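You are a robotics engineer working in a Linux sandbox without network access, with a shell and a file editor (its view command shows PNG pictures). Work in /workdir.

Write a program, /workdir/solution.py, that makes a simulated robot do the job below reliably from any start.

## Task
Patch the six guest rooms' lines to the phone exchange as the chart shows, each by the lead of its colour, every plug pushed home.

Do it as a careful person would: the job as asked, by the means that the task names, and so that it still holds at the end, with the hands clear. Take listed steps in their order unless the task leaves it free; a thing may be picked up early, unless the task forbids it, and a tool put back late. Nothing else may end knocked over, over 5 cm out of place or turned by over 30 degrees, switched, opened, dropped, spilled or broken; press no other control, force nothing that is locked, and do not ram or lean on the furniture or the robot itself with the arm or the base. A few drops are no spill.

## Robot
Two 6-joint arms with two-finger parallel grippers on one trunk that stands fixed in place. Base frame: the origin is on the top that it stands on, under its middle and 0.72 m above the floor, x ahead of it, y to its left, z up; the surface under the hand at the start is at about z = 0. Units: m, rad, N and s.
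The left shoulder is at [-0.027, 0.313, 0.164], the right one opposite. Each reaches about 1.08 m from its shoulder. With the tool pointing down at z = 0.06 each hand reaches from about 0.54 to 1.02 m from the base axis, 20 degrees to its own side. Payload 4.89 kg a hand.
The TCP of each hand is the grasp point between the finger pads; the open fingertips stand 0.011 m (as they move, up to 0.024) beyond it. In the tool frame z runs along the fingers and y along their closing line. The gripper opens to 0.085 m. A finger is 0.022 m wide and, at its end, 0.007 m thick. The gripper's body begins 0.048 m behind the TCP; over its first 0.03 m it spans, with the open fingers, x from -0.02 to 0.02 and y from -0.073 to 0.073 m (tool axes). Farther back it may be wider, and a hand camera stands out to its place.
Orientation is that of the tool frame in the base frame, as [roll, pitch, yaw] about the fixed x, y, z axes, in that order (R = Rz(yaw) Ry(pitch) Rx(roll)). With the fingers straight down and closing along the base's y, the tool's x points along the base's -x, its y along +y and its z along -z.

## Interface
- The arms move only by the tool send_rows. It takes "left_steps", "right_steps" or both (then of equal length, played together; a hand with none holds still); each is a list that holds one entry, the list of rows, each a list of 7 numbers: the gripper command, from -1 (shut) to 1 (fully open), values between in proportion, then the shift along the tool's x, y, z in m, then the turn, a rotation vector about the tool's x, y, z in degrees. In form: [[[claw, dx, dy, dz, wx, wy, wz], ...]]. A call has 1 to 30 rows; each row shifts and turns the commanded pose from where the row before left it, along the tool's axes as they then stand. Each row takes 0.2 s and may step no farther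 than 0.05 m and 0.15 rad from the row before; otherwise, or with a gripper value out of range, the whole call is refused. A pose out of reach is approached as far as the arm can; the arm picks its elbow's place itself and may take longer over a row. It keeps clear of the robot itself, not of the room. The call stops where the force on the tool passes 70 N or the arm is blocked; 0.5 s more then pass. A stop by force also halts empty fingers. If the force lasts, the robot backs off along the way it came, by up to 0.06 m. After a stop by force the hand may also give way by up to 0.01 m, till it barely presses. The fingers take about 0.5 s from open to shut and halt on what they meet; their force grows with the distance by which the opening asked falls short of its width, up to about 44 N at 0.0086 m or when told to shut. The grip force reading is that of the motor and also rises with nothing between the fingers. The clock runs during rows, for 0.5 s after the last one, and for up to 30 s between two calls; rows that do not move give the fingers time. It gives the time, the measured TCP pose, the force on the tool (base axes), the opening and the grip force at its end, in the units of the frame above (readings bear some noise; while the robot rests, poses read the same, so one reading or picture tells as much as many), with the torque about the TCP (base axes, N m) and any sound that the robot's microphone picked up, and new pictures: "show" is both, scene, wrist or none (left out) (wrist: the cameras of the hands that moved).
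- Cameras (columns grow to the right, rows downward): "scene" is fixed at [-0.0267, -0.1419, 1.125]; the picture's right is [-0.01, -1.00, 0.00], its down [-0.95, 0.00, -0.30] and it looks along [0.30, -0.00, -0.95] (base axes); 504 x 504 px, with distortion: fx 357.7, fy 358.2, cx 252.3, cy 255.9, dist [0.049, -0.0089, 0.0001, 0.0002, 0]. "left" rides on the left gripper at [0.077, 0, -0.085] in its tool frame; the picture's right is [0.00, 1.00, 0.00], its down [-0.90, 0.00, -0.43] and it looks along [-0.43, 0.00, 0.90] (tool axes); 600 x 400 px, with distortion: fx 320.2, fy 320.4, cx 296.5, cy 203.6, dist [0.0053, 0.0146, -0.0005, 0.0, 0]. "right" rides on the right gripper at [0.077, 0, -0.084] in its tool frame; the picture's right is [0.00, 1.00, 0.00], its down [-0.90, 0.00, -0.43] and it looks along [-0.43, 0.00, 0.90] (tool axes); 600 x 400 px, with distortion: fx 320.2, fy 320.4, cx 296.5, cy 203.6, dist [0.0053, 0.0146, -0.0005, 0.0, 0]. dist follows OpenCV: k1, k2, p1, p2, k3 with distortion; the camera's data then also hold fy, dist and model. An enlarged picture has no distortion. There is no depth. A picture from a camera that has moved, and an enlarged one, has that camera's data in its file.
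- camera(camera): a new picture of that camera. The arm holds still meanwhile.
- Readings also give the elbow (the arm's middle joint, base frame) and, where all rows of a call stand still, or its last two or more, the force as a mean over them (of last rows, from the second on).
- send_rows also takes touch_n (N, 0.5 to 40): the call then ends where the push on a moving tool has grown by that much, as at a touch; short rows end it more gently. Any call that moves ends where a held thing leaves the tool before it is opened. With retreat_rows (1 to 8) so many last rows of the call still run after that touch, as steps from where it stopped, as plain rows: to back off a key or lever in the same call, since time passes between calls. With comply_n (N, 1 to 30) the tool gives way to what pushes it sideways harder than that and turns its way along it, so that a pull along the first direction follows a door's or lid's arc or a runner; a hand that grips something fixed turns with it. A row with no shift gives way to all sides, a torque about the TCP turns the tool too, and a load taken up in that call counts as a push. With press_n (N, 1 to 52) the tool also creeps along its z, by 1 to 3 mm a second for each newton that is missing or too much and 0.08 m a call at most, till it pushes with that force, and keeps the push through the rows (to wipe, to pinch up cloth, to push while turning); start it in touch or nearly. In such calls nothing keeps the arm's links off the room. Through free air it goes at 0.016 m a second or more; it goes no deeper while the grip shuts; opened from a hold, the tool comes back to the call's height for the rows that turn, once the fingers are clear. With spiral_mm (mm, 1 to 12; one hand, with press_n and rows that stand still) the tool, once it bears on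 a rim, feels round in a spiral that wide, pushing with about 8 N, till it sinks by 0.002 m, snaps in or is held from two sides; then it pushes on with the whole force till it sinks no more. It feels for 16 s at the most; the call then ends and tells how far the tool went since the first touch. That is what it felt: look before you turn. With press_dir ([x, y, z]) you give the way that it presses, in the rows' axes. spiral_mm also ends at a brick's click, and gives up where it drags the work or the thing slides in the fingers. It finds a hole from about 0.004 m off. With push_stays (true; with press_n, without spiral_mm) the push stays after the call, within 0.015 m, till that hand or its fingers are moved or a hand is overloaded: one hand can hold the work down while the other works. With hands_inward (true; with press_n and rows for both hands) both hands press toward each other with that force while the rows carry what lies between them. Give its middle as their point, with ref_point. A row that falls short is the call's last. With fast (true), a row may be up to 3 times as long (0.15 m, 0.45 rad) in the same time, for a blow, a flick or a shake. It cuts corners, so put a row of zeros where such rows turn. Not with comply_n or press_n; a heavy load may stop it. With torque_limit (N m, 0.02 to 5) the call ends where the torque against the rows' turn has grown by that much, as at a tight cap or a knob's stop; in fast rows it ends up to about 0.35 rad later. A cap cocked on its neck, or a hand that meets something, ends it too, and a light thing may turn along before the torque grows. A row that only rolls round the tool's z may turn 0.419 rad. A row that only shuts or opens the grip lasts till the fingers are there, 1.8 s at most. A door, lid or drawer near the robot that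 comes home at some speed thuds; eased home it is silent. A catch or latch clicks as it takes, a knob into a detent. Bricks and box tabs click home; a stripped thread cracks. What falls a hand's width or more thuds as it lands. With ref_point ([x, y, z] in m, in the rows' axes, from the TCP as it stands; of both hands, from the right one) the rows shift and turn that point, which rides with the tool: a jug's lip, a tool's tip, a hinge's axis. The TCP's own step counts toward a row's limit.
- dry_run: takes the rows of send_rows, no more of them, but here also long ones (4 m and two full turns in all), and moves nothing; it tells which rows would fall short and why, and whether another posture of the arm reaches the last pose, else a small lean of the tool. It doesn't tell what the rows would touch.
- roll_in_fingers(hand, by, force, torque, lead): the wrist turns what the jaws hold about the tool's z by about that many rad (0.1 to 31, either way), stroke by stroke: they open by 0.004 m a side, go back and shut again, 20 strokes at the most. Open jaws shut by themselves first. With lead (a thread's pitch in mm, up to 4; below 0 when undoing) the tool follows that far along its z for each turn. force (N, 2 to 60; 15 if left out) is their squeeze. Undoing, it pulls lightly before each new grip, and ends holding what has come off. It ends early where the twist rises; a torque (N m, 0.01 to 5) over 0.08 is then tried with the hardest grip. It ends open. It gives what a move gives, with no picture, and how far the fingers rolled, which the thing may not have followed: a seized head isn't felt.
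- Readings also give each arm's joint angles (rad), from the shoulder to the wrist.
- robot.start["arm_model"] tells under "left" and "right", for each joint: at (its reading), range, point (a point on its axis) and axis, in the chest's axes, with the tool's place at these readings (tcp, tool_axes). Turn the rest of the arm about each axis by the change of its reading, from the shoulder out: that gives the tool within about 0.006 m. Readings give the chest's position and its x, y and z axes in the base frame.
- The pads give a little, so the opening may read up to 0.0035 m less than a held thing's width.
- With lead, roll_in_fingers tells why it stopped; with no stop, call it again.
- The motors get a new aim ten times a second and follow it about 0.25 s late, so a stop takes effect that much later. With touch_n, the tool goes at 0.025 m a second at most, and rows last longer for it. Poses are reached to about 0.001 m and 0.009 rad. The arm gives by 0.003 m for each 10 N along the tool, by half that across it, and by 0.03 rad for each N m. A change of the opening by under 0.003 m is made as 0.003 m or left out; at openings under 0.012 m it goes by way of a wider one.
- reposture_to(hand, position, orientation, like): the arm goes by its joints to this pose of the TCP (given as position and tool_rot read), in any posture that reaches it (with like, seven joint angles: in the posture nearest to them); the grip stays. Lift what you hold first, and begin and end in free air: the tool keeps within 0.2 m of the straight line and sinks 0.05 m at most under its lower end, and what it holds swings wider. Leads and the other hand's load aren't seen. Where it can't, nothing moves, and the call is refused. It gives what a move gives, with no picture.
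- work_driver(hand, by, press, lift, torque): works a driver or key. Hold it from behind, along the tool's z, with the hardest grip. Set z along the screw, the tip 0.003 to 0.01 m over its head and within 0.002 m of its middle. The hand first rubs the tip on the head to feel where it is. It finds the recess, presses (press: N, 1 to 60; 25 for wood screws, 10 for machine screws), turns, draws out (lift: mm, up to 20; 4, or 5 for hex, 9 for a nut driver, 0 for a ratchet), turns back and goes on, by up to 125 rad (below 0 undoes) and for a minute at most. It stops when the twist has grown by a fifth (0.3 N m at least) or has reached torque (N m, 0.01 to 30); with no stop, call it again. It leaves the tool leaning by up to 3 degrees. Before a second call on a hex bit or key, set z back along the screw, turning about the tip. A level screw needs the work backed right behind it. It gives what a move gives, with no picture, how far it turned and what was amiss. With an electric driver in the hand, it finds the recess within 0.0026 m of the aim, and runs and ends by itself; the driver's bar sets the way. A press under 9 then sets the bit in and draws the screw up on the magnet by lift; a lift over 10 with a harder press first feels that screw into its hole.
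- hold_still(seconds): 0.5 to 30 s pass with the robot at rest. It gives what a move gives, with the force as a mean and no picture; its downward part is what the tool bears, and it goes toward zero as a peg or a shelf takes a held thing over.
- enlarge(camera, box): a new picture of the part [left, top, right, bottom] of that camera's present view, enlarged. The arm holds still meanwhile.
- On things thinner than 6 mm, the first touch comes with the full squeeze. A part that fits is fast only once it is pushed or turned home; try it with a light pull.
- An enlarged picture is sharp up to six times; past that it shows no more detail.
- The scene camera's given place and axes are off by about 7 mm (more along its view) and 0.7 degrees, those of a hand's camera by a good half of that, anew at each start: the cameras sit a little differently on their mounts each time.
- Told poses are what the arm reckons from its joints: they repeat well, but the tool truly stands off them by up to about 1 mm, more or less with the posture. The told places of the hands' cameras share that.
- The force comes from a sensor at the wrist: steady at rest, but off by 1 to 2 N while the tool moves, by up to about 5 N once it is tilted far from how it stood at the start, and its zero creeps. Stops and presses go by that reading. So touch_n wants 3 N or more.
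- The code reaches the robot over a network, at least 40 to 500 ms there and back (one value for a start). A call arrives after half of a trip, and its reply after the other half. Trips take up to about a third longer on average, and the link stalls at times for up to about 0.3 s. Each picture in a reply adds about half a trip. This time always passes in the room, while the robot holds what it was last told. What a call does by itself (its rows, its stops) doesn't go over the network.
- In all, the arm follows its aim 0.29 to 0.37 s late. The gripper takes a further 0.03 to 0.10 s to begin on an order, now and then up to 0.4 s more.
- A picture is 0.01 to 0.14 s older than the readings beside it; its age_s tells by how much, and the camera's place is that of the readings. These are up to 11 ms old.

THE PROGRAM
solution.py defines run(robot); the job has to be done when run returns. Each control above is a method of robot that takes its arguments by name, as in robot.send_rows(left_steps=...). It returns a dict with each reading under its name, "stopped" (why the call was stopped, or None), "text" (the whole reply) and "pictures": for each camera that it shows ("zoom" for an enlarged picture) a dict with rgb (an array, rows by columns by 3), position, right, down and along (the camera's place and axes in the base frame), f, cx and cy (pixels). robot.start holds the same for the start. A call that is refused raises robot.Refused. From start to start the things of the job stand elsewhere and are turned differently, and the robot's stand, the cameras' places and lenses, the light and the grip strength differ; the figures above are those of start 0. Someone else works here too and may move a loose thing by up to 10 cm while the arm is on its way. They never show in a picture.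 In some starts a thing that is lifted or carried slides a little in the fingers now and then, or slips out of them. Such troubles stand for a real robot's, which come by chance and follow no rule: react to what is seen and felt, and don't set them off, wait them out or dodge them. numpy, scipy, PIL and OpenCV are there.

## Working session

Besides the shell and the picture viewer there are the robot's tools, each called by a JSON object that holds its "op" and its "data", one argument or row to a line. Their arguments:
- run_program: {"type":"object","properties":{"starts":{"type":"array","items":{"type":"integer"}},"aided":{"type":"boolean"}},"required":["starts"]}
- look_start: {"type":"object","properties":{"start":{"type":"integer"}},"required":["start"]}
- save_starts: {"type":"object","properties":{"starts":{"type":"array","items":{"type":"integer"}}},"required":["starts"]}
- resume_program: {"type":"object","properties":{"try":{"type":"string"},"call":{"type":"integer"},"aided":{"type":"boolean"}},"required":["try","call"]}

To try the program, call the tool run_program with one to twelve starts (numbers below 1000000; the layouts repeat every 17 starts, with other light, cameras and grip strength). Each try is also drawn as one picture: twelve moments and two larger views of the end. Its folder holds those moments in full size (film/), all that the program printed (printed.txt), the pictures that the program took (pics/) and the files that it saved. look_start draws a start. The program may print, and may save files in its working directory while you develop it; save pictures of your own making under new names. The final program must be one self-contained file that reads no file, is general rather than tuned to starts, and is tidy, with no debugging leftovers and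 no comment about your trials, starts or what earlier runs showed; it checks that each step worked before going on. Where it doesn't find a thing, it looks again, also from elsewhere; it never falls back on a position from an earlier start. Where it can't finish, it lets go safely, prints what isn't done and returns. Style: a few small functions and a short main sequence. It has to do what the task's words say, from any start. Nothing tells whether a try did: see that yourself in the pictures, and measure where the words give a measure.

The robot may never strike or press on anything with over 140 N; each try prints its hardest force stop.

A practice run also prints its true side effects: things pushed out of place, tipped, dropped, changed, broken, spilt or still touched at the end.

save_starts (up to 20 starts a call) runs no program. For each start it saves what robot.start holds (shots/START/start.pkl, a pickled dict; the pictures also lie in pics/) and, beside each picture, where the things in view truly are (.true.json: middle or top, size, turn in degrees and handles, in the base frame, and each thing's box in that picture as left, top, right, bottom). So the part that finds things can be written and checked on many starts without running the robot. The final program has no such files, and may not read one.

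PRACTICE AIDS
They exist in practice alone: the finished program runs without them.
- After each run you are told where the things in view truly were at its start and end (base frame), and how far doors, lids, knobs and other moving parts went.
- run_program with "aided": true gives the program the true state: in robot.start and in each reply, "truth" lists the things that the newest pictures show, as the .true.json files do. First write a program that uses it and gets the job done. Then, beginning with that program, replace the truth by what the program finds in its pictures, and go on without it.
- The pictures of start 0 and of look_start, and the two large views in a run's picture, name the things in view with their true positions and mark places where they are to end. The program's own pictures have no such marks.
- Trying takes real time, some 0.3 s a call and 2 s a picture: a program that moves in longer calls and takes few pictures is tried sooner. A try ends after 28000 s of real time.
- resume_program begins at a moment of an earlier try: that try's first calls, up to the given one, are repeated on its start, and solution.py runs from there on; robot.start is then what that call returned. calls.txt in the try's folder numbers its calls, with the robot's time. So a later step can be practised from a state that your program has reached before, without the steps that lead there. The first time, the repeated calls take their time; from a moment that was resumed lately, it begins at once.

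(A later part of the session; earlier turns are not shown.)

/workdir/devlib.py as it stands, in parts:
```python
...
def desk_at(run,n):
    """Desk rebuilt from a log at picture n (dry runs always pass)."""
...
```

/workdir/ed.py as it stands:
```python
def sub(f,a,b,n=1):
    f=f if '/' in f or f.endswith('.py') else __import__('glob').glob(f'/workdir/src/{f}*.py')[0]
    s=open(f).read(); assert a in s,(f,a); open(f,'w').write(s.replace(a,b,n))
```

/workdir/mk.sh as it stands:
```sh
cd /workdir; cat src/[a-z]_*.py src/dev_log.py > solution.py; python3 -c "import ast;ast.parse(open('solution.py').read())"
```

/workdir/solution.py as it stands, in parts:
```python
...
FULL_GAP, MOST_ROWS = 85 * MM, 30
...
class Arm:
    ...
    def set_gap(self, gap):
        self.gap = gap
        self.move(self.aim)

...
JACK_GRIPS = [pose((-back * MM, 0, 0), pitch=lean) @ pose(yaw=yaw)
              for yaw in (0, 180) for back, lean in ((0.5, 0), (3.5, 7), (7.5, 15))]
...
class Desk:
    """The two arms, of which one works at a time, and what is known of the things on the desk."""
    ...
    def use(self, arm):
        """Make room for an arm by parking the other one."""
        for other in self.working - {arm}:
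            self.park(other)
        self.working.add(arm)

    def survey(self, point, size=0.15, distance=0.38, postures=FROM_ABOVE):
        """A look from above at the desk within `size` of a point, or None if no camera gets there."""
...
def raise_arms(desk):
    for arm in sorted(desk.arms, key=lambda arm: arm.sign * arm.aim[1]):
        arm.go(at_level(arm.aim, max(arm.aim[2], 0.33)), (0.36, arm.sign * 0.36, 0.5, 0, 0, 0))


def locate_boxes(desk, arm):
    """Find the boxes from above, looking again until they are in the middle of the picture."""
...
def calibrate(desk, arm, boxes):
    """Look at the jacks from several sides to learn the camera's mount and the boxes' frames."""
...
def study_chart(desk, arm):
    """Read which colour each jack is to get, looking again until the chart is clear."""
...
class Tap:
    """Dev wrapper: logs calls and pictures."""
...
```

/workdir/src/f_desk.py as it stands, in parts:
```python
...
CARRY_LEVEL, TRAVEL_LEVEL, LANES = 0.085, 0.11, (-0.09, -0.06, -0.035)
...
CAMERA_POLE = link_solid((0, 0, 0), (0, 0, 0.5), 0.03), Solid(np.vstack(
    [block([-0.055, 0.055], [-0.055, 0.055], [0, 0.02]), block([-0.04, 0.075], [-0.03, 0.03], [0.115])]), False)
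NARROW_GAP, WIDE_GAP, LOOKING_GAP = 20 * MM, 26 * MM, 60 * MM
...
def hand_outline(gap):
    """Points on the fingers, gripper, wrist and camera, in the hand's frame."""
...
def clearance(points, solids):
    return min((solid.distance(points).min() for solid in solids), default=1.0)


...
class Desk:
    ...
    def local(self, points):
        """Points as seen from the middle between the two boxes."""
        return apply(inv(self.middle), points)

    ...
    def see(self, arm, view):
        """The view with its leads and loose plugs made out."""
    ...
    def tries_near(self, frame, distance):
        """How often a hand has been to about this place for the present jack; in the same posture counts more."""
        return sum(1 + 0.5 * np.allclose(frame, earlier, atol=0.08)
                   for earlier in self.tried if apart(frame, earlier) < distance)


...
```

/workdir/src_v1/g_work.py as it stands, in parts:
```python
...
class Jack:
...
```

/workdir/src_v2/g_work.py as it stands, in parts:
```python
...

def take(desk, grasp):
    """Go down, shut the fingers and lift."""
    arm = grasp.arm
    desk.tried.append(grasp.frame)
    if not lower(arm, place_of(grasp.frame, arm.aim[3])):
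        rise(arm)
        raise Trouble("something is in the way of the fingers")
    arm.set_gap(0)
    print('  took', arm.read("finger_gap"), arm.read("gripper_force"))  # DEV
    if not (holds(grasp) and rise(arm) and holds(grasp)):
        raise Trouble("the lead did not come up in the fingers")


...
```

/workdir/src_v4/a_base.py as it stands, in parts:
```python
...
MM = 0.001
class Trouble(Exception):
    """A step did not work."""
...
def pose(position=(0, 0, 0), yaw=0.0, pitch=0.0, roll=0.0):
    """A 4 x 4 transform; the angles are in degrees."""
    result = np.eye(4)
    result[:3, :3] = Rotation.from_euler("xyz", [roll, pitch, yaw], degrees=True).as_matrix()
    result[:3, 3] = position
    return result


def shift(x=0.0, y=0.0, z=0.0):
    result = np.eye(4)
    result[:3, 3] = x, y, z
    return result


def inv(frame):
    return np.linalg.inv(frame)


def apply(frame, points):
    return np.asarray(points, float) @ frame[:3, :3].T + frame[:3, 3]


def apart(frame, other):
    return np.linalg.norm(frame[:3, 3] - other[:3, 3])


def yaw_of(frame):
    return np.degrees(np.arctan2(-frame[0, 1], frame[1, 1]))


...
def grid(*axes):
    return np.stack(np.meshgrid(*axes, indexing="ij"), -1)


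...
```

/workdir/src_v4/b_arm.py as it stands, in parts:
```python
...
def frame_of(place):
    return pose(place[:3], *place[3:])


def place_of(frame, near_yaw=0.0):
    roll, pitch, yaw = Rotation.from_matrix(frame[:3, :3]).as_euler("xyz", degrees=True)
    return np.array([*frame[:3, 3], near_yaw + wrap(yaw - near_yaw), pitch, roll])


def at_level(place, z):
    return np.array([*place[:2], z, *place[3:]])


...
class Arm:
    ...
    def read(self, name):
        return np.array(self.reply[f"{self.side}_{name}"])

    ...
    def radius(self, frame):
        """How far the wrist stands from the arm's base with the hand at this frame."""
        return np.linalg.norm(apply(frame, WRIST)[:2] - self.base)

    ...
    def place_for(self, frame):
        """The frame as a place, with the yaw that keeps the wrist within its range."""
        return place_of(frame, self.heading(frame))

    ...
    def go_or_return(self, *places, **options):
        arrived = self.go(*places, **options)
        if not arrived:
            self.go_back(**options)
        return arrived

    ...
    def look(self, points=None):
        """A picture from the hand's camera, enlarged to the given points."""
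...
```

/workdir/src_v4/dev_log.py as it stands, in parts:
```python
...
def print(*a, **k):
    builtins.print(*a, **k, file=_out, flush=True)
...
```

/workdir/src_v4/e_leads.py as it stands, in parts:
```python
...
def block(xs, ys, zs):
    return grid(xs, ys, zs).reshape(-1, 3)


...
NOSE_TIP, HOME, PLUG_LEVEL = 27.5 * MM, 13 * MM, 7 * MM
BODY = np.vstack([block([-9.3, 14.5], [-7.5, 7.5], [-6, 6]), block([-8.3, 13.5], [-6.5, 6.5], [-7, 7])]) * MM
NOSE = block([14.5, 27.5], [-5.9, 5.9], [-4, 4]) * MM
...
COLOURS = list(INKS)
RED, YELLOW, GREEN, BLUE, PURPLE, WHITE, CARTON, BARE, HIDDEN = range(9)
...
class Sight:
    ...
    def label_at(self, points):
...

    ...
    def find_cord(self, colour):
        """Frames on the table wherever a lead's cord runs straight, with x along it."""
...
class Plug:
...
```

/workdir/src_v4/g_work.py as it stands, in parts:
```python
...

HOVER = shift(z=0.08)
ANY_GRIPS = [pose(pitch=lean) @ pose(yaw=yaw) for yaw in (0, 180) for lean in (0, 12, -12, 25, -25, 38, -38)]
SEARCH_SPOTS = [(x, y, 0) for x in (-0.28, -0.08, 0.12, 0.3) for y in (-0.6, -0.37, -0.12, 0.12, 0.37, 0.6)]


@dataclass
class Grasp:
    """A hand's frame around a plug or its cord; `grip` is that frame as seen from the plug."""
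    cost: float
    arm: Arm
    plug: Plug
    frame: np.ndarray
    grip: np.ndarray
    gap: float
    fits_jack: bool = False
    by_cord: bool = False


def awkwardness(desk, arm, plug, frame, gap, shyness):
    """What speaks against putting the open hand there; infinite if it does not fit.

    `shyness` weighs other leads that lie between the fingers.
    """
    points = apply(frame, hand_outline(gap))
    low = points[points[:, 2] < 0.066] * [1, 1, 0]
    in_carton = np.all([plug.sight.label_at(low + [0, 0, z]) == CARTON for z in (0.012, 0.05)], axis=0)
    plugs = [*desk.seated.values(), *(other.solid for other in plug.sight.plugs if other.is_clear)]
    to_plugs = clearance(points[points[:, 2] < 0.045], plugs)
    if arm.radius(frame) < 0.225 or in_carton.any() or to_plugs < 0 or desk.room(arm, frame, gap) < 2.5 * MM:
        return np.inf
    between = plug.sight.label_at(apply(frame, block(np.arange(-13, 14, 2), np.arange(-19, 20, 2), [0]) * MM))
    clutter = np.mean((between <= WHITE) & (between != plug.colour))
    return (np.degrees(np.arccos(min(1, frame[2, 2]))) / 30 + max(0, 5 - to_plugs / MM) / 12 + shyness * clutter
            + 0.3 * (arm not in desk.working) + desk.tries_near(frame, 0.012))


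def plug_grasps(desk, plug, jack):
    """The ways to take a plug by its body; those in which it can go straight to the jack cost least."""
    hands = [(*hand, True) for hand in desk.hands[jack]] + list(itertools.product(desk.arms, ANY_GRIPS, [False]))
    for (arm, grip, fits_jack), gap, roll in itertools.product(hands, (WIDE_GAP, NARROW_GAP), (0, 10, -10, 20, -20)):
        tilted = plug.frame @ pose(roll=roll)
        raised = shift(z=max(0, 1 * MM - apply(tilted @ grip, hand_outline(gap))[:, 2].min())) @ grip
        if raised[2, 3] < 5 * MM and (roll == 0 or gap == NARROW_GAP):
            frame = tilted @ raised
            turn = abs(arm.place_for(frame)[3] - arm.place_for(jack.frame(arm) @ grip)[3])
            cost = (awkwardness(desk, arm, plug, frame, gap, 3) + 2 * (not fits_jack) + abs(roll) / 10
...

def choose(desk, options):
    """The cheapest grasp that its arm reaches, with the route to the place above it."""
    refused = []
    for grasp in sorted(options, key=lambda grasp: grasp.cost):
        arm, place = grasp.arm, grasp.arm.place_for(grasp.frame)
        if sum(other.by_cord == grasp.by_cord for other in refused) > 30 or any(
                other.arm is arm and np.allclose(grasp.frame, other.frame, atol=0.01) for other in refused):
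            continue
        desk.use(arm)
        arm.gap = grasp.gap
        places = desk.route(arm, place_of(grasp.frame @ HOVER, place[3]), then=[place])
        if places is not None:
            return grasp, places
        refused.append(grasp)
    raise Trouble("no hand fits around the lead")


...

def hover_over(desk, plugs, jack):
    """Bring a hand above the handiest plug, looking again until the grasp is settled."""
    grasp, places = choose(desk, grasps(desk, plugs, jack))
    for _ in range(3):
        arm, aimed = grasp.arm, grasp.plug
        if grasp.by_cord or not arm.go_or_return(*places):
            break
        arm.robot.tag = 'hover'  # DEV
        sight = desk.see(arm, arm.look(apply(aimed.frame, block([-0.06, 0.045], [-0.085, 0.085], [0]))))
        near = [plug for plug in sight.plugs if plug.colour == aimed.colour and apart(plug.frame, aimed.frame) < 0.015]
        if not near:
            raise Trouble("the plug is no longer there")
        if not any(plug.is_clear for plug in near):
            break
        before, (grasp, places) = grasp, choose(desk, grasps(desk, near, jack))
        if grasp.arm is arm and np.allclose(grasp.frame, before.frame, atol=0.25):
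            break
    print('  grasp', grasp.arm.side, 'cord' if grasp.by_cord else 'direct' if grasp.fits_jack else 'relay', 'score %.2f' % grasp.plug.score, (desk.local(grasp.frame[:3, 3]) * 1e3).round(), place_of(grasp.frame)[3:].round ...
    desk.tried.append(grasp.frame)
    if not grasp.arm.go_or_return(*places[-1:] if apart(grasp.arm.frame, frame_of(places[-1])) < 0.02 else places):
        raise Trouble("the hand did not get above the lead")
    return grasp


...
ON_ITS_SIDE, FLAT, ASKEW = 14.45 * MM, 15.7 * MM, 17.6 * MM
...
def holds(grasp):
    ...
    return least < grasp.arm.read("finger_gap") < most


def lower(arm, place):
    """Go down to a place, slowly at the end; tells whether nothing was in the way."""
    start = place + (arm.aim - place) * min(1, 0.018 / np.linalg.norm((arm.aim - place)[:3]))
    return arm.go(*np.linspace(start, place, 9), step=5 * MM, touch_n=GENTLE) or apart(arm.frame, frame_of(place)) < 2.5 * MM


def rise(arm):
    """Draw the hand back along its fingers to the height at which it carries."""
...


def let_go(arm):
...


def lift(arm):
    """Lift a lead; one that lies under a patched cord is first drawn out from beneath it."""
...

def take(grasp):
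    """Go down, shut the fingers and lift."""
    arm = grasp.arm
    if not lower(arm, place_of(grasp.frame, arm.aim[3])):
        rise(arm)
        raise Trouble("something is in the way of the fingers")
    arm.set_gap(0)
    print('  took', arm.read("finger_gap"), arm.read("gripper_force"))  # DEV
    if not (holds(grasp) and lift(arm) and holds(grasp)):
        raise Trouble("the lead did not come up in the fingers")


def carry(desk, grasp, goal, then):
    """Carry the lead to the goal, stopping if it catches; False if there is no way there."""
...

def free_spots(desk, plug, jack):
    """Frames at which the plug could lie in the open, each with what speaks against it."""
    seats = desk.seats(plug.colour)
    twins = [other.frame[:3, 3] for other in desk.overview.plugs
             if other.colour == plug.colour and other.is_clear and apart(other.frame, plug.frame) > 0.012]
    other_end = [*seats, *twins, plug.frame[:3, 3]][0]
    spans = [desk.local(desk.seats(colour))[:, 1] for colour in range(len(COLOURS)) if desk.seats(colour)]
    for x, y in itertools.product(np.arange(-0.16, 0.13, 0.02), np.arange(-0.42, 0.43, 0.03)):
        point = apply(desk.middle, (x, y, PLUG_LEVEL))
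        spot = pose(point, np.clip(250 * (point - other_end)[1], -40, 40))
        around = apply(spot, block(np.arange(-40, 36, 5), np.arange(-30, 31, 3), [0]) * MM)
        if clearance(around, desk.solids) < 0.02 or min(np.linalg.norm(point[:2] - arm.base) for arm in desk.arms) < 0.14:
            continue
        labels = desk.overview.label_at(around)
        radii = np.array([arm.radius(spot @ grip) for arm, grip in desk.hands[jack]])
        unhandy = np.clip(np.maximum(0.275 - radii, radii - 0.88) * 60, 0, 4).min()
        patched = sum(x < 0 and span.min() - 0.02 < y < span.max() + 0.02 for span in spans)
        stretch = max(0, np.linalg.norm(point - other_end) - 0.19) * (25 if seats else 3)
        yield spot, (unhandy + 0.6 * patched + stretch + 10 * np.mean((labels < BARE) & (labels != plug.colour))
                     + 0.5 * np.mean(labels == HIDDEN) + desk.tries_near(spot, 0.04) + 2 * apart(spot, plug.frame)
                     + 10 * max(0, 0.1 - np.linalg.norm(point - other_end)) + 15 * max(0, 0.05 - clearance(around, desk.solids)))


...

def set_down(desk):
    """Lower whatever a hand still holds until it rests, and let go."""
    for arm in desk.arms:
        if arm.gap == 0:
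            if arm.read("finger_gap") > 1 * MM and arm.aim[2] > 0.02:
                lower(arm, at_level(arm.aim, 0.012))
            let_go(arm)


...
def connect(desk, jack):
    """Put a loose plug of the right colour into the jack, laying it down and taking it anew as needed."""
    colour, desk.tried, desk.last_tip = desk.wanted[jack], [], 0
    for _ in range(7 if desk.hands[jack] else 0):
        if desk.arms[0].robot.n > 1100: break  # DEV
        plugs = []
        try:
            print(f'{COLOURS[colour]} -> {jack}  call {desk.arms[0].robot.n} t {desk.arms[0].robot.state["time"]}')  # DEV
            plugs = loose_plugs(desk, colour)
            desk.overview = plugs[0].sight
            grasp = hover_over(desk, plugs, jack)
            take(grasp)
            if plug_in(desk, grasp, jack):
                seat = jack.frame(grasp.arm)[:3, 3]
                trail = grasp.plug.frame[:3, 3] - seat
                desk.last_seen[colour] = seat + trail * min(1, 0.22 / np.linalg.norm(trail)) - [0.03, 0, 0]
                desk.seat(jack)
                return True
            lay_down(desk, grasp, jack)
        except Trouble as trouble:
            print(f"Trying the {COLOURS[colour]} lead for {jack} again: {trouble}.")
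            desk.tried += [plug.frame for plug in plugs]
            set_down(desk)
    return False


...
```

```bash
cd /workdir && cat > e2.py <<'E'
from ed import sub
import re
f='/workdir/src/g_work.py'; s=open(f).read()
a=s.index('@dataclass\nclass Grasp'); b=s.index('def choose(')
s=s[:a]+'''@dataclass
class Grasp:
    """A hand's frame around a plug or its cord; `grip` is that frame as seen from the plug."""
    cost: float
    arm: Arm
    plug: Plug
    frame: np.ndarray
    grip: np.ndarray
    gap: float
    fits_jack: bool = False
    by_cord: bool = False
    rolls: tuple = ()


def has_room(desk, arm, frame, gap):
    """Whether the open hand fits there, clear of the furniture, the cartons and the seated plugs."""
    points = apply(frame, hand_outline(gap))
    low = points[points[:, 2] < 0.066]
    in_carton = [desk.overview.label_at(low * [1, 1, 0] + [0, 0, z]) == CARTON for z in (0.012, 0.05)]
    return (arm.radius(frame) > 0.225 and not np.all(in_carton, axis=0).any()
            and clearance(low, desk.seated.values()) > 0 and desk.room(arm, frame, gap) > 2.5 * MM)


def clutter(plug, frame, gap):
    """How much of other leads lies between the open fingers, and of any lead under their tips."""
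    ys = np.linspace(-1, 1, 30) * (gap / 2 + 9 * MM)
    labels = plug.sight.label_at(apply(frame, grid(np.arange(-13, 14, 2) * MM, ys, [0])[:, :, 0]))
    return np.mean((labels <= WHITE) & ((labels != plug.colour) | (np.abs(ys) > gap / 2)))


def awkwardness(desk, arm, plug, frame, gap, shyness):
    """What speaks against putting the open hand there; infinite if it does not fit. `shyness` weighs clutter."""
    points = apply(frame, hand_outline(gap))
    plugs = [*desk.seated.values(), *(other.solid for other in plug.sight.plugs if other.is_clear)]
    to_plugs = clearance(points[points[:, 2] < 0.045], plugs)
    if to_plugs < 0 or not has_room(desk, arm, frame, gap):
        return np.inf
    lean = np.degrees(np.arccos(min(1, frame[2, 2])))
    return (lean / 30 + max(0, 5 - to_plugs / MM) / 12 + shyness * clutter(plug, frame, gap)
            + 0.3 * (arm not in desk.working) + desk.tries_near(frame, 0.012))


def off_table(frame, gap):
    """The shift along z that keeps the open fingers just above the table."""
    return shift(z=max(0, 0.9 * MM - apply(frame, hand_outline(gap))[:, 2].min()))


def plug_grasps(desk, plug, jack):
    """The ways to take a plug by its body; those in which it can go straight to the jack cost least."""
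    hands = [(*hand, True) for hand in desk.hands[jack]] + list(itertools.product(desk.arms, ANY_GRIPS, [False]))
    postures = [(WIDE_GAP, 0), *((NARROW_GAP, roll) for roll in (0, 10, -10, 20, -20))]
    for (arm, grip, fits_jack), (gap, roll) in itertools.product(hands, postures):
        tilted = plug.frame @ pose(roll=roll)
        raised = off_table(tilted @ grip, gap) @ grip
        if raised[2, 3] < 5 * MM and not (fits_jack and abs(roll) > 10):
            frame = tilted @ raised
            turn = abs(arm.place_for(frame)[3] - arm.place_for(jack.frame(arm) @ grip)[3])
            cost = (awkwardness(desk, arm, plug, frame, gap, 3) + 2.5 * (not fits_jack) + abs(roll) / 10
                    + 0.8 * (grip[1, 1] < 0) + 2 * (turn > 200) + 4 * max(0, 0.8 - plug.score))
            yield Grasp(cost, arm, plug, frame, raised, gap, fits_jack)


def boot_grasps(desk, plug):
    """The ways to take a plug by its round boot, so as to roll it over."""
    for arm, yaw, roll in itertools.product(desk.arms, (0, 180), (20, -20, 10, -10, 0)):
        tilted, grip = plug.frame @ pose(roll=roll), pose((-25 * MM, 0, 0), yaw)
        grip = off_table(tilted @ grip, BOOT_GAP) @ grip
        cost = awkwardness(desk, arm, plug, tilted @ grip, BOOT_GAP, 20) + 1 - abs(roll) / 10 + yaw / 300
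        rolls = tuple(over for over in (ROLL_OVER, -ROLL_OVER) if over * roll <= 0)
        cost += 1.5 * (rolls == (desk.last_roll,))
        yield Grasp(2 + cost, arm, plug, tilted @ grip, grip, BOOT_GAP, by_cord=True, rolls=rolls)


def cord_grasps(desk, plug):
    """The ways to take a lead by its cord, the nearer to the plug the better."""
    bits = list(plug.sight.find_cord(plug.colour)) + [plug.frame @ shift(-26 * MM, 0, -PLUG_LEVEL)] * plug.is_clear
    for bit in sorted(bits, key=lambda bit: apart(bit, plug.frame))[:24]:
        if any(np.linalg.norm(seat - bit[:3, 3]) < 0.07 for seat in desk.seats(plug.colour)):
            continue
        bit = bit @ pose(yaw=180 * ((inv(bit) @ plug.frame)[0, 3] < 0))
        bit = min((bit @ shift(y=aside * MM) for aside in (0, 2, -2, 4, -4)),
                  key=lambda frame: clutter(plug, frame @ shift(z=2 * MM), CORD_GAP))
        length = apart(bit, plug.frame)
        for arm, grip in itertools.product(desk.arms, ANY_GRIPS):
            frame = off_table(bit @ grip, CORD_GAP) @ bit @ grip
            cost = 3.5 + awkwardness(desk, arm, plug, frame, CORD_GAP, 20) + 0.8 * (grip[1, 1] < 0) + 15 * length
            yield Grasp(cost, arm, plug, frame, shift(-min(length, 0.06)) @ grip, CORD_GAP, by_cord=True)


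def lies_on_side(desk, plug):
    return any(apart(plug.frame, frame) < 0.012 for frame in desk.on_side)


def grasps(desk, plugs, jack):
    """All the ways to take these plugs; of a lead's two, the one nearer to the boxes goes first."""
    for plug in plugs:
        on_side = lies_on_side(desk, plug)
        for grasp in itertools.chain(plug_grasps(desk, plug, jack) if plug.is_clear else [],
                                     boot_grasps(desk, plug) if plug.is_clear and on_side else [],
                                     cord_grasps(desk, plug)):
            grasp.cost += 12 * abs(desk.local(plug.frame[:3, 3])[1]) + 4 * (on_side and not grasp.rolls)
            if np.isfinite(grasp.cost):
                yield grasp


'''+s[b:]
a=s.index('def hover_over('); b=s.index("    print('  grasp'")
s=s[:a]+'''def look_closer(desk, grasp):
    """The plug as it shows from above the grasp; the earlier guess if it does not show clearly."""
    arm, aimed = grasp.arm, grasp.plug
    around = apply(pose(grasp.frame[:3, 3], yaw_of(grasp.frame)), block([-0.055, 0.055], [-0.085, 0.085], [0]))
    arm.robot.tag = 'hover'  # DEV
    sight = desk.see(arm, arm.look(around))
    near = [plug for plug in sight.plugs if plug.colour == aimed.colour and apart(plug.frame, aimed.frame) < 0.015]
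    if not (near or grasp.by_cord):
        raise Trouble("the plug is no longer there")
    return [plug for plug in near if plug.is_clear] or [Plug(aimed.colour, aimed.frame, aimed.score * bool(near), sight)]


def hover_over(desk, plugs, jack):
    """Bring a hand above the handiest plug, looking again until the grasp is settled."""
    grasp, places = choose(desk, grasps(desk, plugs, jack))
    for _ in range(3):
        if not grasp.arm.go_or_return(*places):
            break
        before, (grasp, places) = grasp, choose(desk, grasps(desk, look_closer(desk, grasp), jack))
        if grasp.arm is before.arm and apart(grasp.frame, before.frame) < 0.03 and np.allclose(grasp.frame, before.frame, atol=0.25):
            break
'''+s[b:]
a=s.index('def free_spots('); b=s.index('def set_down(')
s=s[:a]+'''def unhandiness(desk, spot, jack):
    """How hard it would be to take a plug from this spot straight to the jack, from 0 to 4."""
    frames = [(arm, spot @ grip) for arm, grip in desk.hands[jack]]
    costs = [np.clip(60 * max(0.275 - arm.radius(frame), arm.radius(frame) - 0.88), 0, 4) for arm, frame in frames]
    for cost, (arm, frame) in sorted(zip(costs, frames), key=lambda item: item[0]):
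        if desk.room(arm, frame, WIDE_GAP) > 0.01 and desk.room(arm, frame @ HOVER @ HOVER, WIDE_GAP) > 0.01:
            return cost
    return 4


def free_spots(desk, plug, jack):
    """Frames at which the plug could lie in the open, each with what speaks against it."""
    seats = desk.seats(plug.colour)
    others = [other for other in desk.overview.plugs if other.is_clear and apart(other.frame, plug.frame) > 0.012]
    twins = [other.frame[:3, 3] for other in others if other.colour == plug.colour]
    other_end = [*seats, *twins, plug.frame[:3, 3]][0]
    spans = [desk.local(desk.seats(colour))[:, 1] for colour in range(len(COLOURS)) if desk.seats(colour)]
    for x, y in itertools.product(np.arange(-0.16, 0.13, 0.02), np.arange(-0.42, 0.43, 0.03)):
        point = apply(desk.middle, (x, y, PLUG_LEVEL))
        spot = pose(point, np.clip(250 * (point - other_end)[1], -40, 40))
        around = apply(spot, block(np.arange(-40, 36, 5), np.arange(-30, 31, 3), [0]) * MM)
        room = clearance(around, [*desk.solids, *CAMERA_POLE, *(other.solid for other in others)])
        if room < 0.02 or min(np.linalg.norm(point[:2] - arm.base) for arm in desk.arms) < 0.14:
            continue
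        labels, span = desk.overview.label_at(around), np.linalg.norm(point - other_end)
        covered = 10 * np.mean(labels < BARE) - 7 * np.mean(labels == plug.colour) + 0.5 * np.mean(labels == HIDDEN)
        patched = sum(x < 0 and ys.min() - 0.02 < y < ys.max() + 0.02 for ys in spans)
        strain = max(0, span - 0.19) * (25 if seats else 3) + 10 * max(0, 0.1 - span)
        yield spot, (unhandiness(desk, spot, jack) + covered + 0.6 * patched + strain + 15 * max(0, 0.05 - room)
                     + desk.tries_near(spot, 0.04) + 2 * apart(spot, plug.frame))


def ways_to_lay(desk, grasp, jack):
    """Free spots, the best first, each with the roll at which to let go and the hand's place."""
    arm, gap = grasp.arm, BOOT_GAP if grasp.by_cord else WIDE_GAP
    rolls = {roll: 3 * (roll == desk.last_roll) for roll in grasp.rolls} or {0: 0, 20: 0.7, -20: 0.7}
    options = [(cost + rolls[roll], roll, spot) for spot, cost in free_spots(desk, grasp.plug, jack) for roll in rolls]
    offered = []
    for cost, roll, spot in sorted(options, key=lambda option: option[0]):
        frame = spot @ pose(pitch=NOSE_DOWN * bool(grasp.rolls), roll=roll) @ grasp.grip
        frame = shift(z=1 * MM) @ off_table(frame, gap) @ frame
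        place = arm.place_for(frame)
        if (arm.radius(frame) > 0.24 and abs(place[3] - arm.aim[3]) < 200
                and not any(roll == other_roll and apart(spot, other) < 0.04 for other, other_roll in offered)
                and has_room(desk, arm, frame, WIDE_GAP)):
            offered.append((spot, roll))
            arm.cost = cost  # DEV
            yield spot, roll, place


def lay_down(desk, grasp, jack):
    """Lay the plug where it can be taken anew; one that lay on its side is rolled over."""
    for spot, roll, place in itertools.islice(ways_to_lay(desk, grasp, jack), 20):
        if carry(desk, grasp, at_level(place, CARRY_LEVEL), [place]):
            print('  lay %.1f' % grasp.arm.cost, roll, (desk.local(spot[:3, 3]) * 1e3).round(), round(yaw_of(spot)))  # DEV
            lower(grasp.arm, place)
            let_go(grasp.arm)
            desk.last_seen[grasp.plug.colour] = spot[:3, 3]
            desk.last_roll = roll if grasp.rolls else desk.last_roll
            return
    raise Trouble("no free spot is in reach")


'''+s[b:]
open(f,'w').write(s)
sub('g_','HOVER = shift(z=0.08)\n','HOVER = shift(z=0.08)\nBOOT_GAP, CORD_GAP, ROLL_OVER, NOSE_DOWN = 16 * MM, 18 * MM, 58, 18\n')
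sub('g_','frame_of(place)) < 2.5 * MM','frame_of(place)) < 4 * MM')
sub('g_','def take(grasp):','def take(desk, grasp):')
sub('g_','            take(grasp)','            take(desk, grasp)')
sub('g_','''    if not (holds(grasp) and lift(arm)''','''    if holds(grasp) and not grasp.by_cord and arm.read("finger_gap") < ON_ITS_SIDE and not lies_on_side(desk, grasp.plug):
        desk.on_side.append(grasp.plug.frame)
        raise Trouble("the plug lies on its side")
    if not (holds(grasp) and lift(arm)''')
sub('g_',"'cord' if grasp.by_cord","'boot' if grasp.rolls else 'cord' if grasp.by_cord")
sub('g_','''colour, desk.tried, desk.last_tip = desk.wanted[jack], [], 0
    for _ in range(7 if''','''colour, desk.tried, desk.on_side, desk.last_roll = desk.wanted[jack], [], [], 0
    for _ in range(12 if''')
sub('g_','robot.n > 1100','robot.n > 1250',2)
E
PYTHONPATH=. python3 e2.py && cat > t17.py <<'E'
from devlib import *
for run,n,c,j in (('018_start11',804,0,Jack(0,0)),('018_start21',340,4,Jack(0,5)),('018_start21',787,4,Jack(0,5))):
    desk,S,l=desk_at(run,n)
    P=[p for p in S.plugs if p.colour==c and p.is_clear and (c or desk.local(p.frame[:3,3])[1]<-.2)]
    if n==787: desk.on_side=[p.frame for p in P]
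    t=time.time(); G=sorted(grasps(desk,P,j),key=lambda g:g.cost); print(run,n,len(G),time.time()-t)
    for g in G[:4]: print('  ',round(g.cost,2),g.arm.side,g.fits_jack,g.by_cord,g.rolls,desk.local(g.frame[:3,3])*1e3,place_of(g.frame)[3:],clutter(g.plug,g.frame,g.gap))
    g=G[0]; g.arm.aim=g.arm.place_for(g.frame); t=time.time()
    for spot,roll,place in itertools.islice(ways_to_lay(desk,g,j),3): print('  lay',round(g.arm.cost,2),roll,desk.local(spot[:3,3])*1e3,place*[1e3,1e3,1e3,1,1,1],round(time.time()-t,2))
    F=frame_of(place)@inv(g.grip); print('  lowest',apply(F,NOSE)[:,2].min(),apply(F,BODY)[:,2].min())
E
python3 t17.py
```

```text
018_start11 804 479 1.5926480293273926
   4.53 right True False () [ -78.8  -218.64    6.99] [112. -15.   0.] 0.0
   4.68 right True False () [ -78.8  -218.64    6.99] [112. -15.   0.] 0.0
   5.43 left False False () [ -75.38 -226.97    6.99] [-68.   0.   0.] 0.0
   5.47 left False False () [ -75.38 -226.97    6.99] [-68.   0.   0.] 0.0
  lay 1.59 0 [ -40. -300.    7.] [ 155.44 -143.99    7.99  140.    -15.      0.  ] 0.46
  lay 1.85 0 [  -0. -300.    7.] [ 195.43 -144.22    7.99  140.    -15.      0.  ] 0.46
  lay 2.29 -20 [ -40. -300.    7.] [ 155.44 -143.99   13.68  134.76  -14.08   20.65] 0.46
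  lowest 0.007908210780542846 0.00488392083218972
018_start21 340 636 1.825014352798462
   7.66 left False True () [-89.38 206.73   3.46] [51.76  0.    0.  ] 0.03333333333333333
   7.69 left False True () [-89.38 206.73   3.46] [51.76  0.    0.  ] 0.03333333333333333
   7.96 right False True () [-89.38 206.73   3.46] [51.76  0.    0.  ] 0.03333333333333333
   7.99 right False True () [-89.38 206.73   3.46] [51.76  0.    0.  ] 0.03333333333333333
  lay 0.18 0 [-120.  300.    7.] [156.03 139.4    7.98  20.56   0.     0.  ] 0.69
  lay 0.21 0 [-60. 330.   7.] [217.71 165.68   7.99  28.04   0.     0.  ] 0.69
  lay 0.26 0 [-160.  240.    7.] [114.14  87.23   7.95   5.57   0.     0.  ] 0.69
  lowest 0.003950283002700159 0.0009502830027001592
018_start21 787 820 2.3485236167907715
   5.06 left False True (-58,) [-216.34  233.61    8.35] [88.  0. 20.] 0.0
   5.06 left False True (58,) [-217.29  233.64    8.35] [ 88.   0. -20.] 0.0
   5.36 right False True (-58,) [-216.34  233.61    8.35] [88.  0. 20.] 0.0
   5.36 right False True (58,) [-217.29  233.64    8.35] [ 88.   0. -20.] 0.0
  lay 0.71 -58 [-60. 240.   7.] [221.21  93.16  21.08  -4.71  18.   -58.  ] 0.59
  lay 1.0 -58 [-100.  210.    7.] [181.78  66.23  21.08 -12.19  18.   -58.  ] 0.6
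  lay 1.27 -58 [ 20. 300.   7.] [301.29 146.91  21.08  10.27  18.   -58.  ] 0.6
  lowest -0.0026158661128063403 -0.0008970781934206952
```

```bash
cd /workdir && sed -i 's/18 \* MM, 58, 18/18 * MM, 58, 16/' src/g_work.py && cat > src/x_roll.py.txt <<'E'


_grasps, _let_go = grasps, let_go
def grasps(desk, plugs, jack):
    return [g for p in plugs if p.is_clear for g in boot_grasps(desk, p) if g.arm.side == 'left' and np.isfinite(g.cost)]
def let_go(arm):
    box = lambda: apply(arm.frame, block([-0.03, 0.07], [-0.04, 0.04], [0]))
    arm.robot.tag = 'before'; arm.look(box())
    arm.set_gap(np.clip(arm.read("finger_gap") + 6 * MM, 16 * MM, FULL_GAP))
    arm.robot.tag = 'opened'; arm.look(box())
    any(rise(arm) for _ in range(2))
def run(robot):
    robot = Tap(robot)
    desk = Desk(robot); robot.desk = desk
    left, right = desk.arms
    raise_arms(desk); desk.use(left)
    calibrate(desk, left, locate_boxes(desk, left)); study_chart(desk, left)
    right.boxes = left.boxes
    jack = Jack(0, 1); desk.hands[jack] = [(left, JACK_GRIPS[0])]
    desk.last_seen[1] = apply(desk.middle, (0.08, 0.42, 0))
    for i in range(8):
        try:
            desk.tried = []
            last = desk.last_seen[1]
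            sight = desk.survey(last); desk.overview = sight
            plugs = sorted([p for p in sight.plugs if p.colour == 1 and p.is_clear], key=lambda p: np.linalg.norm(p.frame[:3, 3] - last))[:1]
            T = [t for t in robot.truth if 'yellow phone' in t['name']]
            t = min(T, key=lambda t: np.linalg.norm(t['centre'] - last))
            print(f'yellow -> flip {i} call {robot.n} state', t['centre'], t.get('yaw'), t.get('tilt'), t.get('foot_top_z'), last)
            if i == 7: break
            grasp = hover_over(desk, plugs, jack)
            take(desk, grasp)
            desk.tried = []
            lay_down(desk, grasp, jack)
        except Trouble as trouble:
            print('T:', trouble); set_down(desk)
E
sh mk.sh && cat src/x_roll.py.txt >> solution.py
```

```text
(no output)
```

{"op": "run_program", "data": {
  "starts": [0,2,13,14],
  "aided": true
}}

```text
start 0: the program crashed; ended at 61 s after 46 calls; force stops 0; side effects: none; picture: runs/019_start0/film.png
truly, at the start (base frame, m): red patch lead middle [0.367, -0.47, 0.003]; red phone plug middle [0.491, -0.455, 0.007], turned -94.0 degrees; red phone plug middle [0.489, -0.489, 0.007], turned -94.0 degrees; yellow patch lead middle [0.204, 0.278, 0.003]; yellow phone plug middle [0.317, 0.334, 0.007], turned -72.0 degrees; yellow phone plug middle [0.327, 0.301, 0.007], turned -72.0 degrees; green patch lead middle [0.234, -0.487, 0.003]; green phone plug middle [0.343, -0.423, 0.007], turned -72.0 degrees; green phone plug middle [0.356, -0.455, 0.007], turned -67.0 degrees; blue patch lead middle [0.371, 0.198, 0.003]; blue phone plug middle [0.475, 0.265, 0.007], turned -58.0 degrees; blue phone plug middle [0.493, 0.236, 0.007], turned -58.0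 degrees; white patch lead middle [0.22, -0.561, 0.004]; white phone plug middle [0.338, -0.614, 0.007], turned -122.0 degrees; white phone plug middle [0.314, -0.639, 0.007], turned -116.0 degrees; purple patch lead middle [0.186, 0.111, 0.003]
truly, at the end (base frame, m): red patch lead middle [0.367, -0.47, 0.003]; red phone plug middle [0.491, -0.455, 0.007], turned -94.0 degrees; red phone plug middle [0.489, -0.489, 0.007], turned -94.0 degrees; yellow patch lead middle [0.204, 0.278, 0.003]; yellow phone plug middle [0.317, 0.334, 0.007], turned -72.0 degrees; yellow phone plug middle [0.327, 0.301, 0.007], turned -72.0 degrees; green patch lead middle [0.234, -0.487, 0.003]; green phone plug middle [0.343, -0.423, 0.007], turned -72.0 degrees; green phone plug middle [0.356, -0.455, 0.007], turned -67.0 degrees; blue patch lead middle [0.371, 0.198, 0.003]; blue phone plug middle [0.475, 0.265, 0.007], turned -58.0 degrees; blue phone plug middle [0.493, 0.236, 0.007], turned -58.0 degrees; white patch lead middle [0.22, -0.561, 0.004]; white phone plug middle [0.338, -0.614, 0.007], turned -122.0 degrees; white phone plug middle [0.314, -0.639, 0.007], turned -116.0 degrees; purple patch lead middle [0.186, 0.111, 0.003]
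Traceback (most recent call last):
  File "solution.py", line 1558, in run
    grasp = hover_over(desk, plugs, jack)
  File "solution.py", line 1157, in hover_over
    print('  grasp', grasp.arm.side, 'boot' if grasp.rolls else 'cord' if grasp.by_cord else 'direct' if grasp.fits_jack else 'relay', 'score %.2f' % grasp.plug.score, (desk.local(grasp.frame[:3, 3]) * 1e3).round(), place_of(grasp.frame)[3:].round(), grasp.gap, arm.robot.error(grasp.plug))  # DEV
                                                                                                                                                                                                                                                                      ^^^
NameError: name 'arm' is not defined. Did you mean: 'Arm'?

start 2: the program crashed; ended at 66 s after 44 calls; force stops 0; side effects: none; picture: runs/019_start2/film.png
truly, at the start (base frame, m): red patch lead middle [0.343, -0.238, 0.003]; red phone plug middle [0.463, -0.274, 0.007], turned -115.0 degrees; red phone plug middle [0.449, -0.305, 0.007], turned -115.0 degrees; yellow patch lead middle [0.399, 0.466, 0.003]; yellow phone plug middle [0.517, 0.489, 0.007], turned -75.0 degrees; yellow phone plug middle [0.526, 0.456, 0.007], turned -75.0 degrees; green patch lead middle [0.363, -0.203, 0.005]; green phone plug middle [0.474, -0.161, 0.007], turned -124.0 degrees; green phone plug middle [0.455, -0.189, 0.007], turned -124.0 degrees; blue patch lead middle [0.33, 0.385, 0.003]; blue phone plug middle [0.438, 0.434, 0.007], turned -57.0 degrees; blue phone plug middle [0.456, 0.405, 0.007], turned -57.0 degrees; white patch lead middle [0.235, -0.326, 0.003]; white phone plug middle [0.357, -0.359, 0.007], turned -113.0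 degrees; white phone plug middle [0.344, -0.39, 0.007], turned -113.0 degrees; purple patch lead middle [0.258, 0.333, 0.003]
truly, at the end (base frame, m): red patch lead middle [0.343, -0.238, 0.003]; red phone plug middle [0.463, -0.274, 0.007], turned -115.0 degrees; red phone plug middle [0.449, -0.305, 0.007], turned -115.0 degrees; yellow patch lead middle [0.399, 0.466, 0.003]; yellow phone plug middle [0.517, 0.489, 0.007], turned -75.0 degrees; yellow phone plug middle [0.526, 0.456, 0.007], turned -75.0 degrees; green patch lead middle [0.363, -0.203, 0.005]; green phone plug middle [0.474, -0.161, 0.007], turned -124.0 degrees; green phone plug middle [0.455, -0.189, 0.007], turned -124.0 degrees; blue patch lead middle [0.33, 0.385, 0.003]; blue phone plug middle [0.438, 0.434, 0.007], turned -57.0 degrees; blue phone plug middle [0.456, 0.405, 0.007], turned -57.0 degrees; white patch lead middle [0.235, -0.326, 0.003]; white phone plug middle [0.357, -0.359, 0.007], turned -113.0 degrees; white phone plug middle [0.344, -0.39, 0.007], turned -113.0 degrees; purple patch lead middle [0.258, 0.333, 0.003]
Traceback (most recent call last):
  File "solution.py", line 1558, in run
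    grasp = hover_over(desk, plugs, jack)
  File "solution.py", line 1157, in hover_over
    print('  grasp', grasp.arm.side, 'boot' if grasp.rolls else 'cord' if grasp.by_cord else 'direct' if grasp.fits_jack else 'relay', 'score %.2f' % grasp.plug.score, (desk.local(grasp.frame[:3, 3]) * 1e3).round(), place_of(grasp.frame)[3:].round(), grasp.gap, arm.robot.error(grasp.plug))  # DEV
                                                                                                                                                                                                                                                                      ^^^
NameError: name 'arm' is not defined. Did you mean: 'Arm'?

start 13: the program crashed; ended at 55 s after 46 calls; force stops 0; side effects: none; picture: runs/019_start13/film.png
truly, at the start (base frame, m): red patch lead middle [0.352, -0.294, 0.008]; red phone plug middle [0.47, -0.257, 0.007], turned -80.0 degrees; red phone plug middle [0.476, -0.29, 0.007], turned -80.0 degrees; yellow patch lead middle [0.248, 0.503, 0.003]; yellow phone plug middle [0.373, 0.488, 0.007], turned -105.0 degrees; yellow phone plug middle [0.365, 0.455, 0.007], turned -105.0 degrees; green patch lead middle [0.252, -0.292, 0.003]; blue patch lead middle [0.389, 0.316, 0.003]; blue phone plug middle [0.515, 0.319, 0.007], turned -96.0 degrees; blue phone plug middle [0.511, 0.285, 0.007], turned -96.0 degrees; white patch lead middle [0.34, -0.356, 0.003]; white phone plug middle [0.464, -0.337, 0.007], turned -89.0 degrees; white phone plug middle [0.465, -0.371, 0.007], turned -89.0 degrees; purple patch lead middle [0.218, 0.281, 0.003]; purple phone plug middle [0.339, 0.313, 0.007], turned -83.0 degrees; purple phone plug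 middle [0.344, 0.28, 0.007], turned -83.0 degrees
truly, at the end (base frame, m): red patch lead middle [0.352, -0.294, 0.008]; red phone plug middle [0.47, -0.257, 0.007], turned -80.0 degrees; red phone plug middle [0.476, -0.29, 0.007], turned -80.0 degrees; yellow patch lead middle [0.248, 0.503, 0.003]; yellow phone plug middle [0.373, 0.488, 0.007], turned -105.0 degrees; yellow phone plug middle [0.365, 0.455, 0.007], turned -105.0 degrees; green patch lead middle [0.252, -0.292, 0.003]; green phone plug middle [0.377, -0.281, 0.007], turned -93.0 degrees; green phone plug middle [0.375, -0.315, 0.007], turned -93.0 degrees; blue patch lead middle [0.389, 0.316, 0.003]; blue phone plug middle [0.515, 0.319, 0.007], turned -96.0 degrees; blue phone plug middle [0.511, 0.285, 0.007], turned -96.0 degrees; white patch lead middle [0.34, -0.356, 0.003]; white phone plug middle [0.464, -0.337, 0.007], turned -89.0 degrees; white phone plug middle [0.465, -0.371, 0.007], turned -89.0 degrees; purple patch lead middle [0.218, 0.281, 0.003]
Traceback (most recent call last):
  File "solution.py", line 1558, in run
    grasp = hover_over(desk, plugs, jack)
  File "solution.py", line 1157, in hover_over
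    print('  grasp', grasp.arm.side, 'boot' if grasp.rolls else 'cord' if grasp.by_cord else 'direct' if grasp.fits_jack else 'relay', 'score %.2f' % grasp.plug.score, (desk.local(grasp.frame[:3, 3]) * 1e3).round(), place_of(grasp.frame)[3:].round(), grasp.gap, arm.robot.error(grasp.plug))  # DEV
                                                                                                                                                                                                                                                                      ^^^
NameError: name 'arm' is not defined. Did you mean: 'Arm'?

start 14: the program crashed; ended at 75 s after 51 calls; force stops 0; side effects: none; picture: runs/019_start14/film.png
truly, at the start (base frame, m): red patch lead middle [0.35, -0.543, 0.003]; red phone plug middle [0.472, -0.521, 0.007], turned -83.0 degrees; red phone plug middle [0.476, -0.555, 0.007], turned -83.0 degrees; yellow patch lead middle [0.251, 0.279, 0.003]; yellow phone plug middle [0.374, 0.303, 0.007], turned -87.0 degrees; yellow phone plug middle [0.376, 0.269, 0.007], turned -87.0 degrees; green patch lead middle [0.357, -0.424, 0.003]; green phone plug middle [0.483, -0.421, 0.007], turned -96.0 degrees; green phone plug middle [0.479, -0.455, 0.007], turned -96.0 degrees; blue patch lead middle [0.354, 0.248, 0.003]; blue phone plug middle [0.475, 0.268, 0.007], turned -124.0 degrees; blue phone plug middle [0.456, 0.24, 0.007], turned -124.0 degrees; white patch lead middle [0.152, -0.654, 0.003]; white phone plug middle [0.258, -0.586, 0.007], turned -65.0 degrees; white phone plug middle [0.272, -0.617, 0.007], turned -65.0 degrees; purple patch lead middle [0.297, 0.146, 0.003]
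truly, at the end (base frame, m): red patch lead middle [0.35, -0.543, 0.003]; red phone plug middle [0.472, -0.521, 0.007], turned -83.0 degrees; red phone plug middle [0.476, -0.555, 0.007], turned -83.0 degrees; yellow patch lead middle [0.251, 0.279, 0.003]; yellow phone plug middle [0.374, 0.303, 0.007], turned -87.0 degrees; yellow phone plug middle [0.376, 0.269, 0.007], turned -87.0 degrees; green patch lead middle [0.357, -0.424, 0.003]; green phone plug middle [0.483, -0.421, 0.007], turned -96.0 degrees; green phone plug middle [0.479, -0.455, 0.007], turned -96.0 degrees; blue patch lead middle [0.354, 0.248, 0.003]; blue phone plug middle [0.475, 0.268, 0.007], turned -124.0 degrees; blue phone plug middle [0.456, 0.24, 0.007], turned -124.0 degrees; white patch lead middle [0.152, -0.654, 0.003]; white phone plug middle [0.258, -0.586, 0.007], turned -65.0 degrees; white phone plug middle [0.272, -0.617, 0.007], turned -65.0 degrees; purple patch lead middle [0.297, 0.146, 0.003]
Traceback (most recent call last):
  File "solution.py", line 1558, in run
    grasp = hover_over(desk, plugs, jack)
  File "solution.py", line 1157, in hover_over
    print('  grasp', grasp.arm.side, 'boot' if grasp.rolls else 'cord' if grasp.by_cord else 'direct' if grasp.fits_jack else 'relay', 'score %.2f' % grasp.plug.score, (desk.local(grasp.frame[:3, 3]) * 1e3).round(), place_of(grasp.frame)[3:].round(), grasp.gap, arm.robot.error(grasp.plug))  # DEV
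                                                                                                                                                                                                                                                                      ^^^
NameError: name 'arm' is not defined. Did you mean: 'Arm'?
```

```bash
cd /workdir && sed -i 's/grasp.gap, arm.robot.error(grasp.plug))/grasp.gap, grasp.arm.robot.error(grasp.plug))/' src/g_work.py && cat > names.py <<'E'
import symtable,builtins,sys,re
src=open('solution.py').read(); top=symtable.symtable(src,'solution.py','exec')
known={s.get_name() for s in top.get_symbols() if s.is_assigned() or s.is_imported() or s.is_namespace()}
def walk(t):
    for s in t.get_symbols():
        if s.is_global() and s.is_referenced() and s.get_name() not in known and not hasattr(builtins,s.get_name()): print('UNDEFINED',t.get_name(),s.get_name())
    for c in t.get_children(): walk(c)
walk(top)
for n in known|set(re.findall(r'def (\w+)',src)):
    if len(re.findall(r'\b'+n+r'\b',src))<2 and n!='run' and n[0]!='_': print('unused',n)
E
echo 'cd /workdir; cat src/[a-z]_*.py src/dev_log.py $1 > solution.py; python3 names.py' > mk.sh; sh mk.sh src/x_roll.py.txt
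```

```text
unused INNER
```

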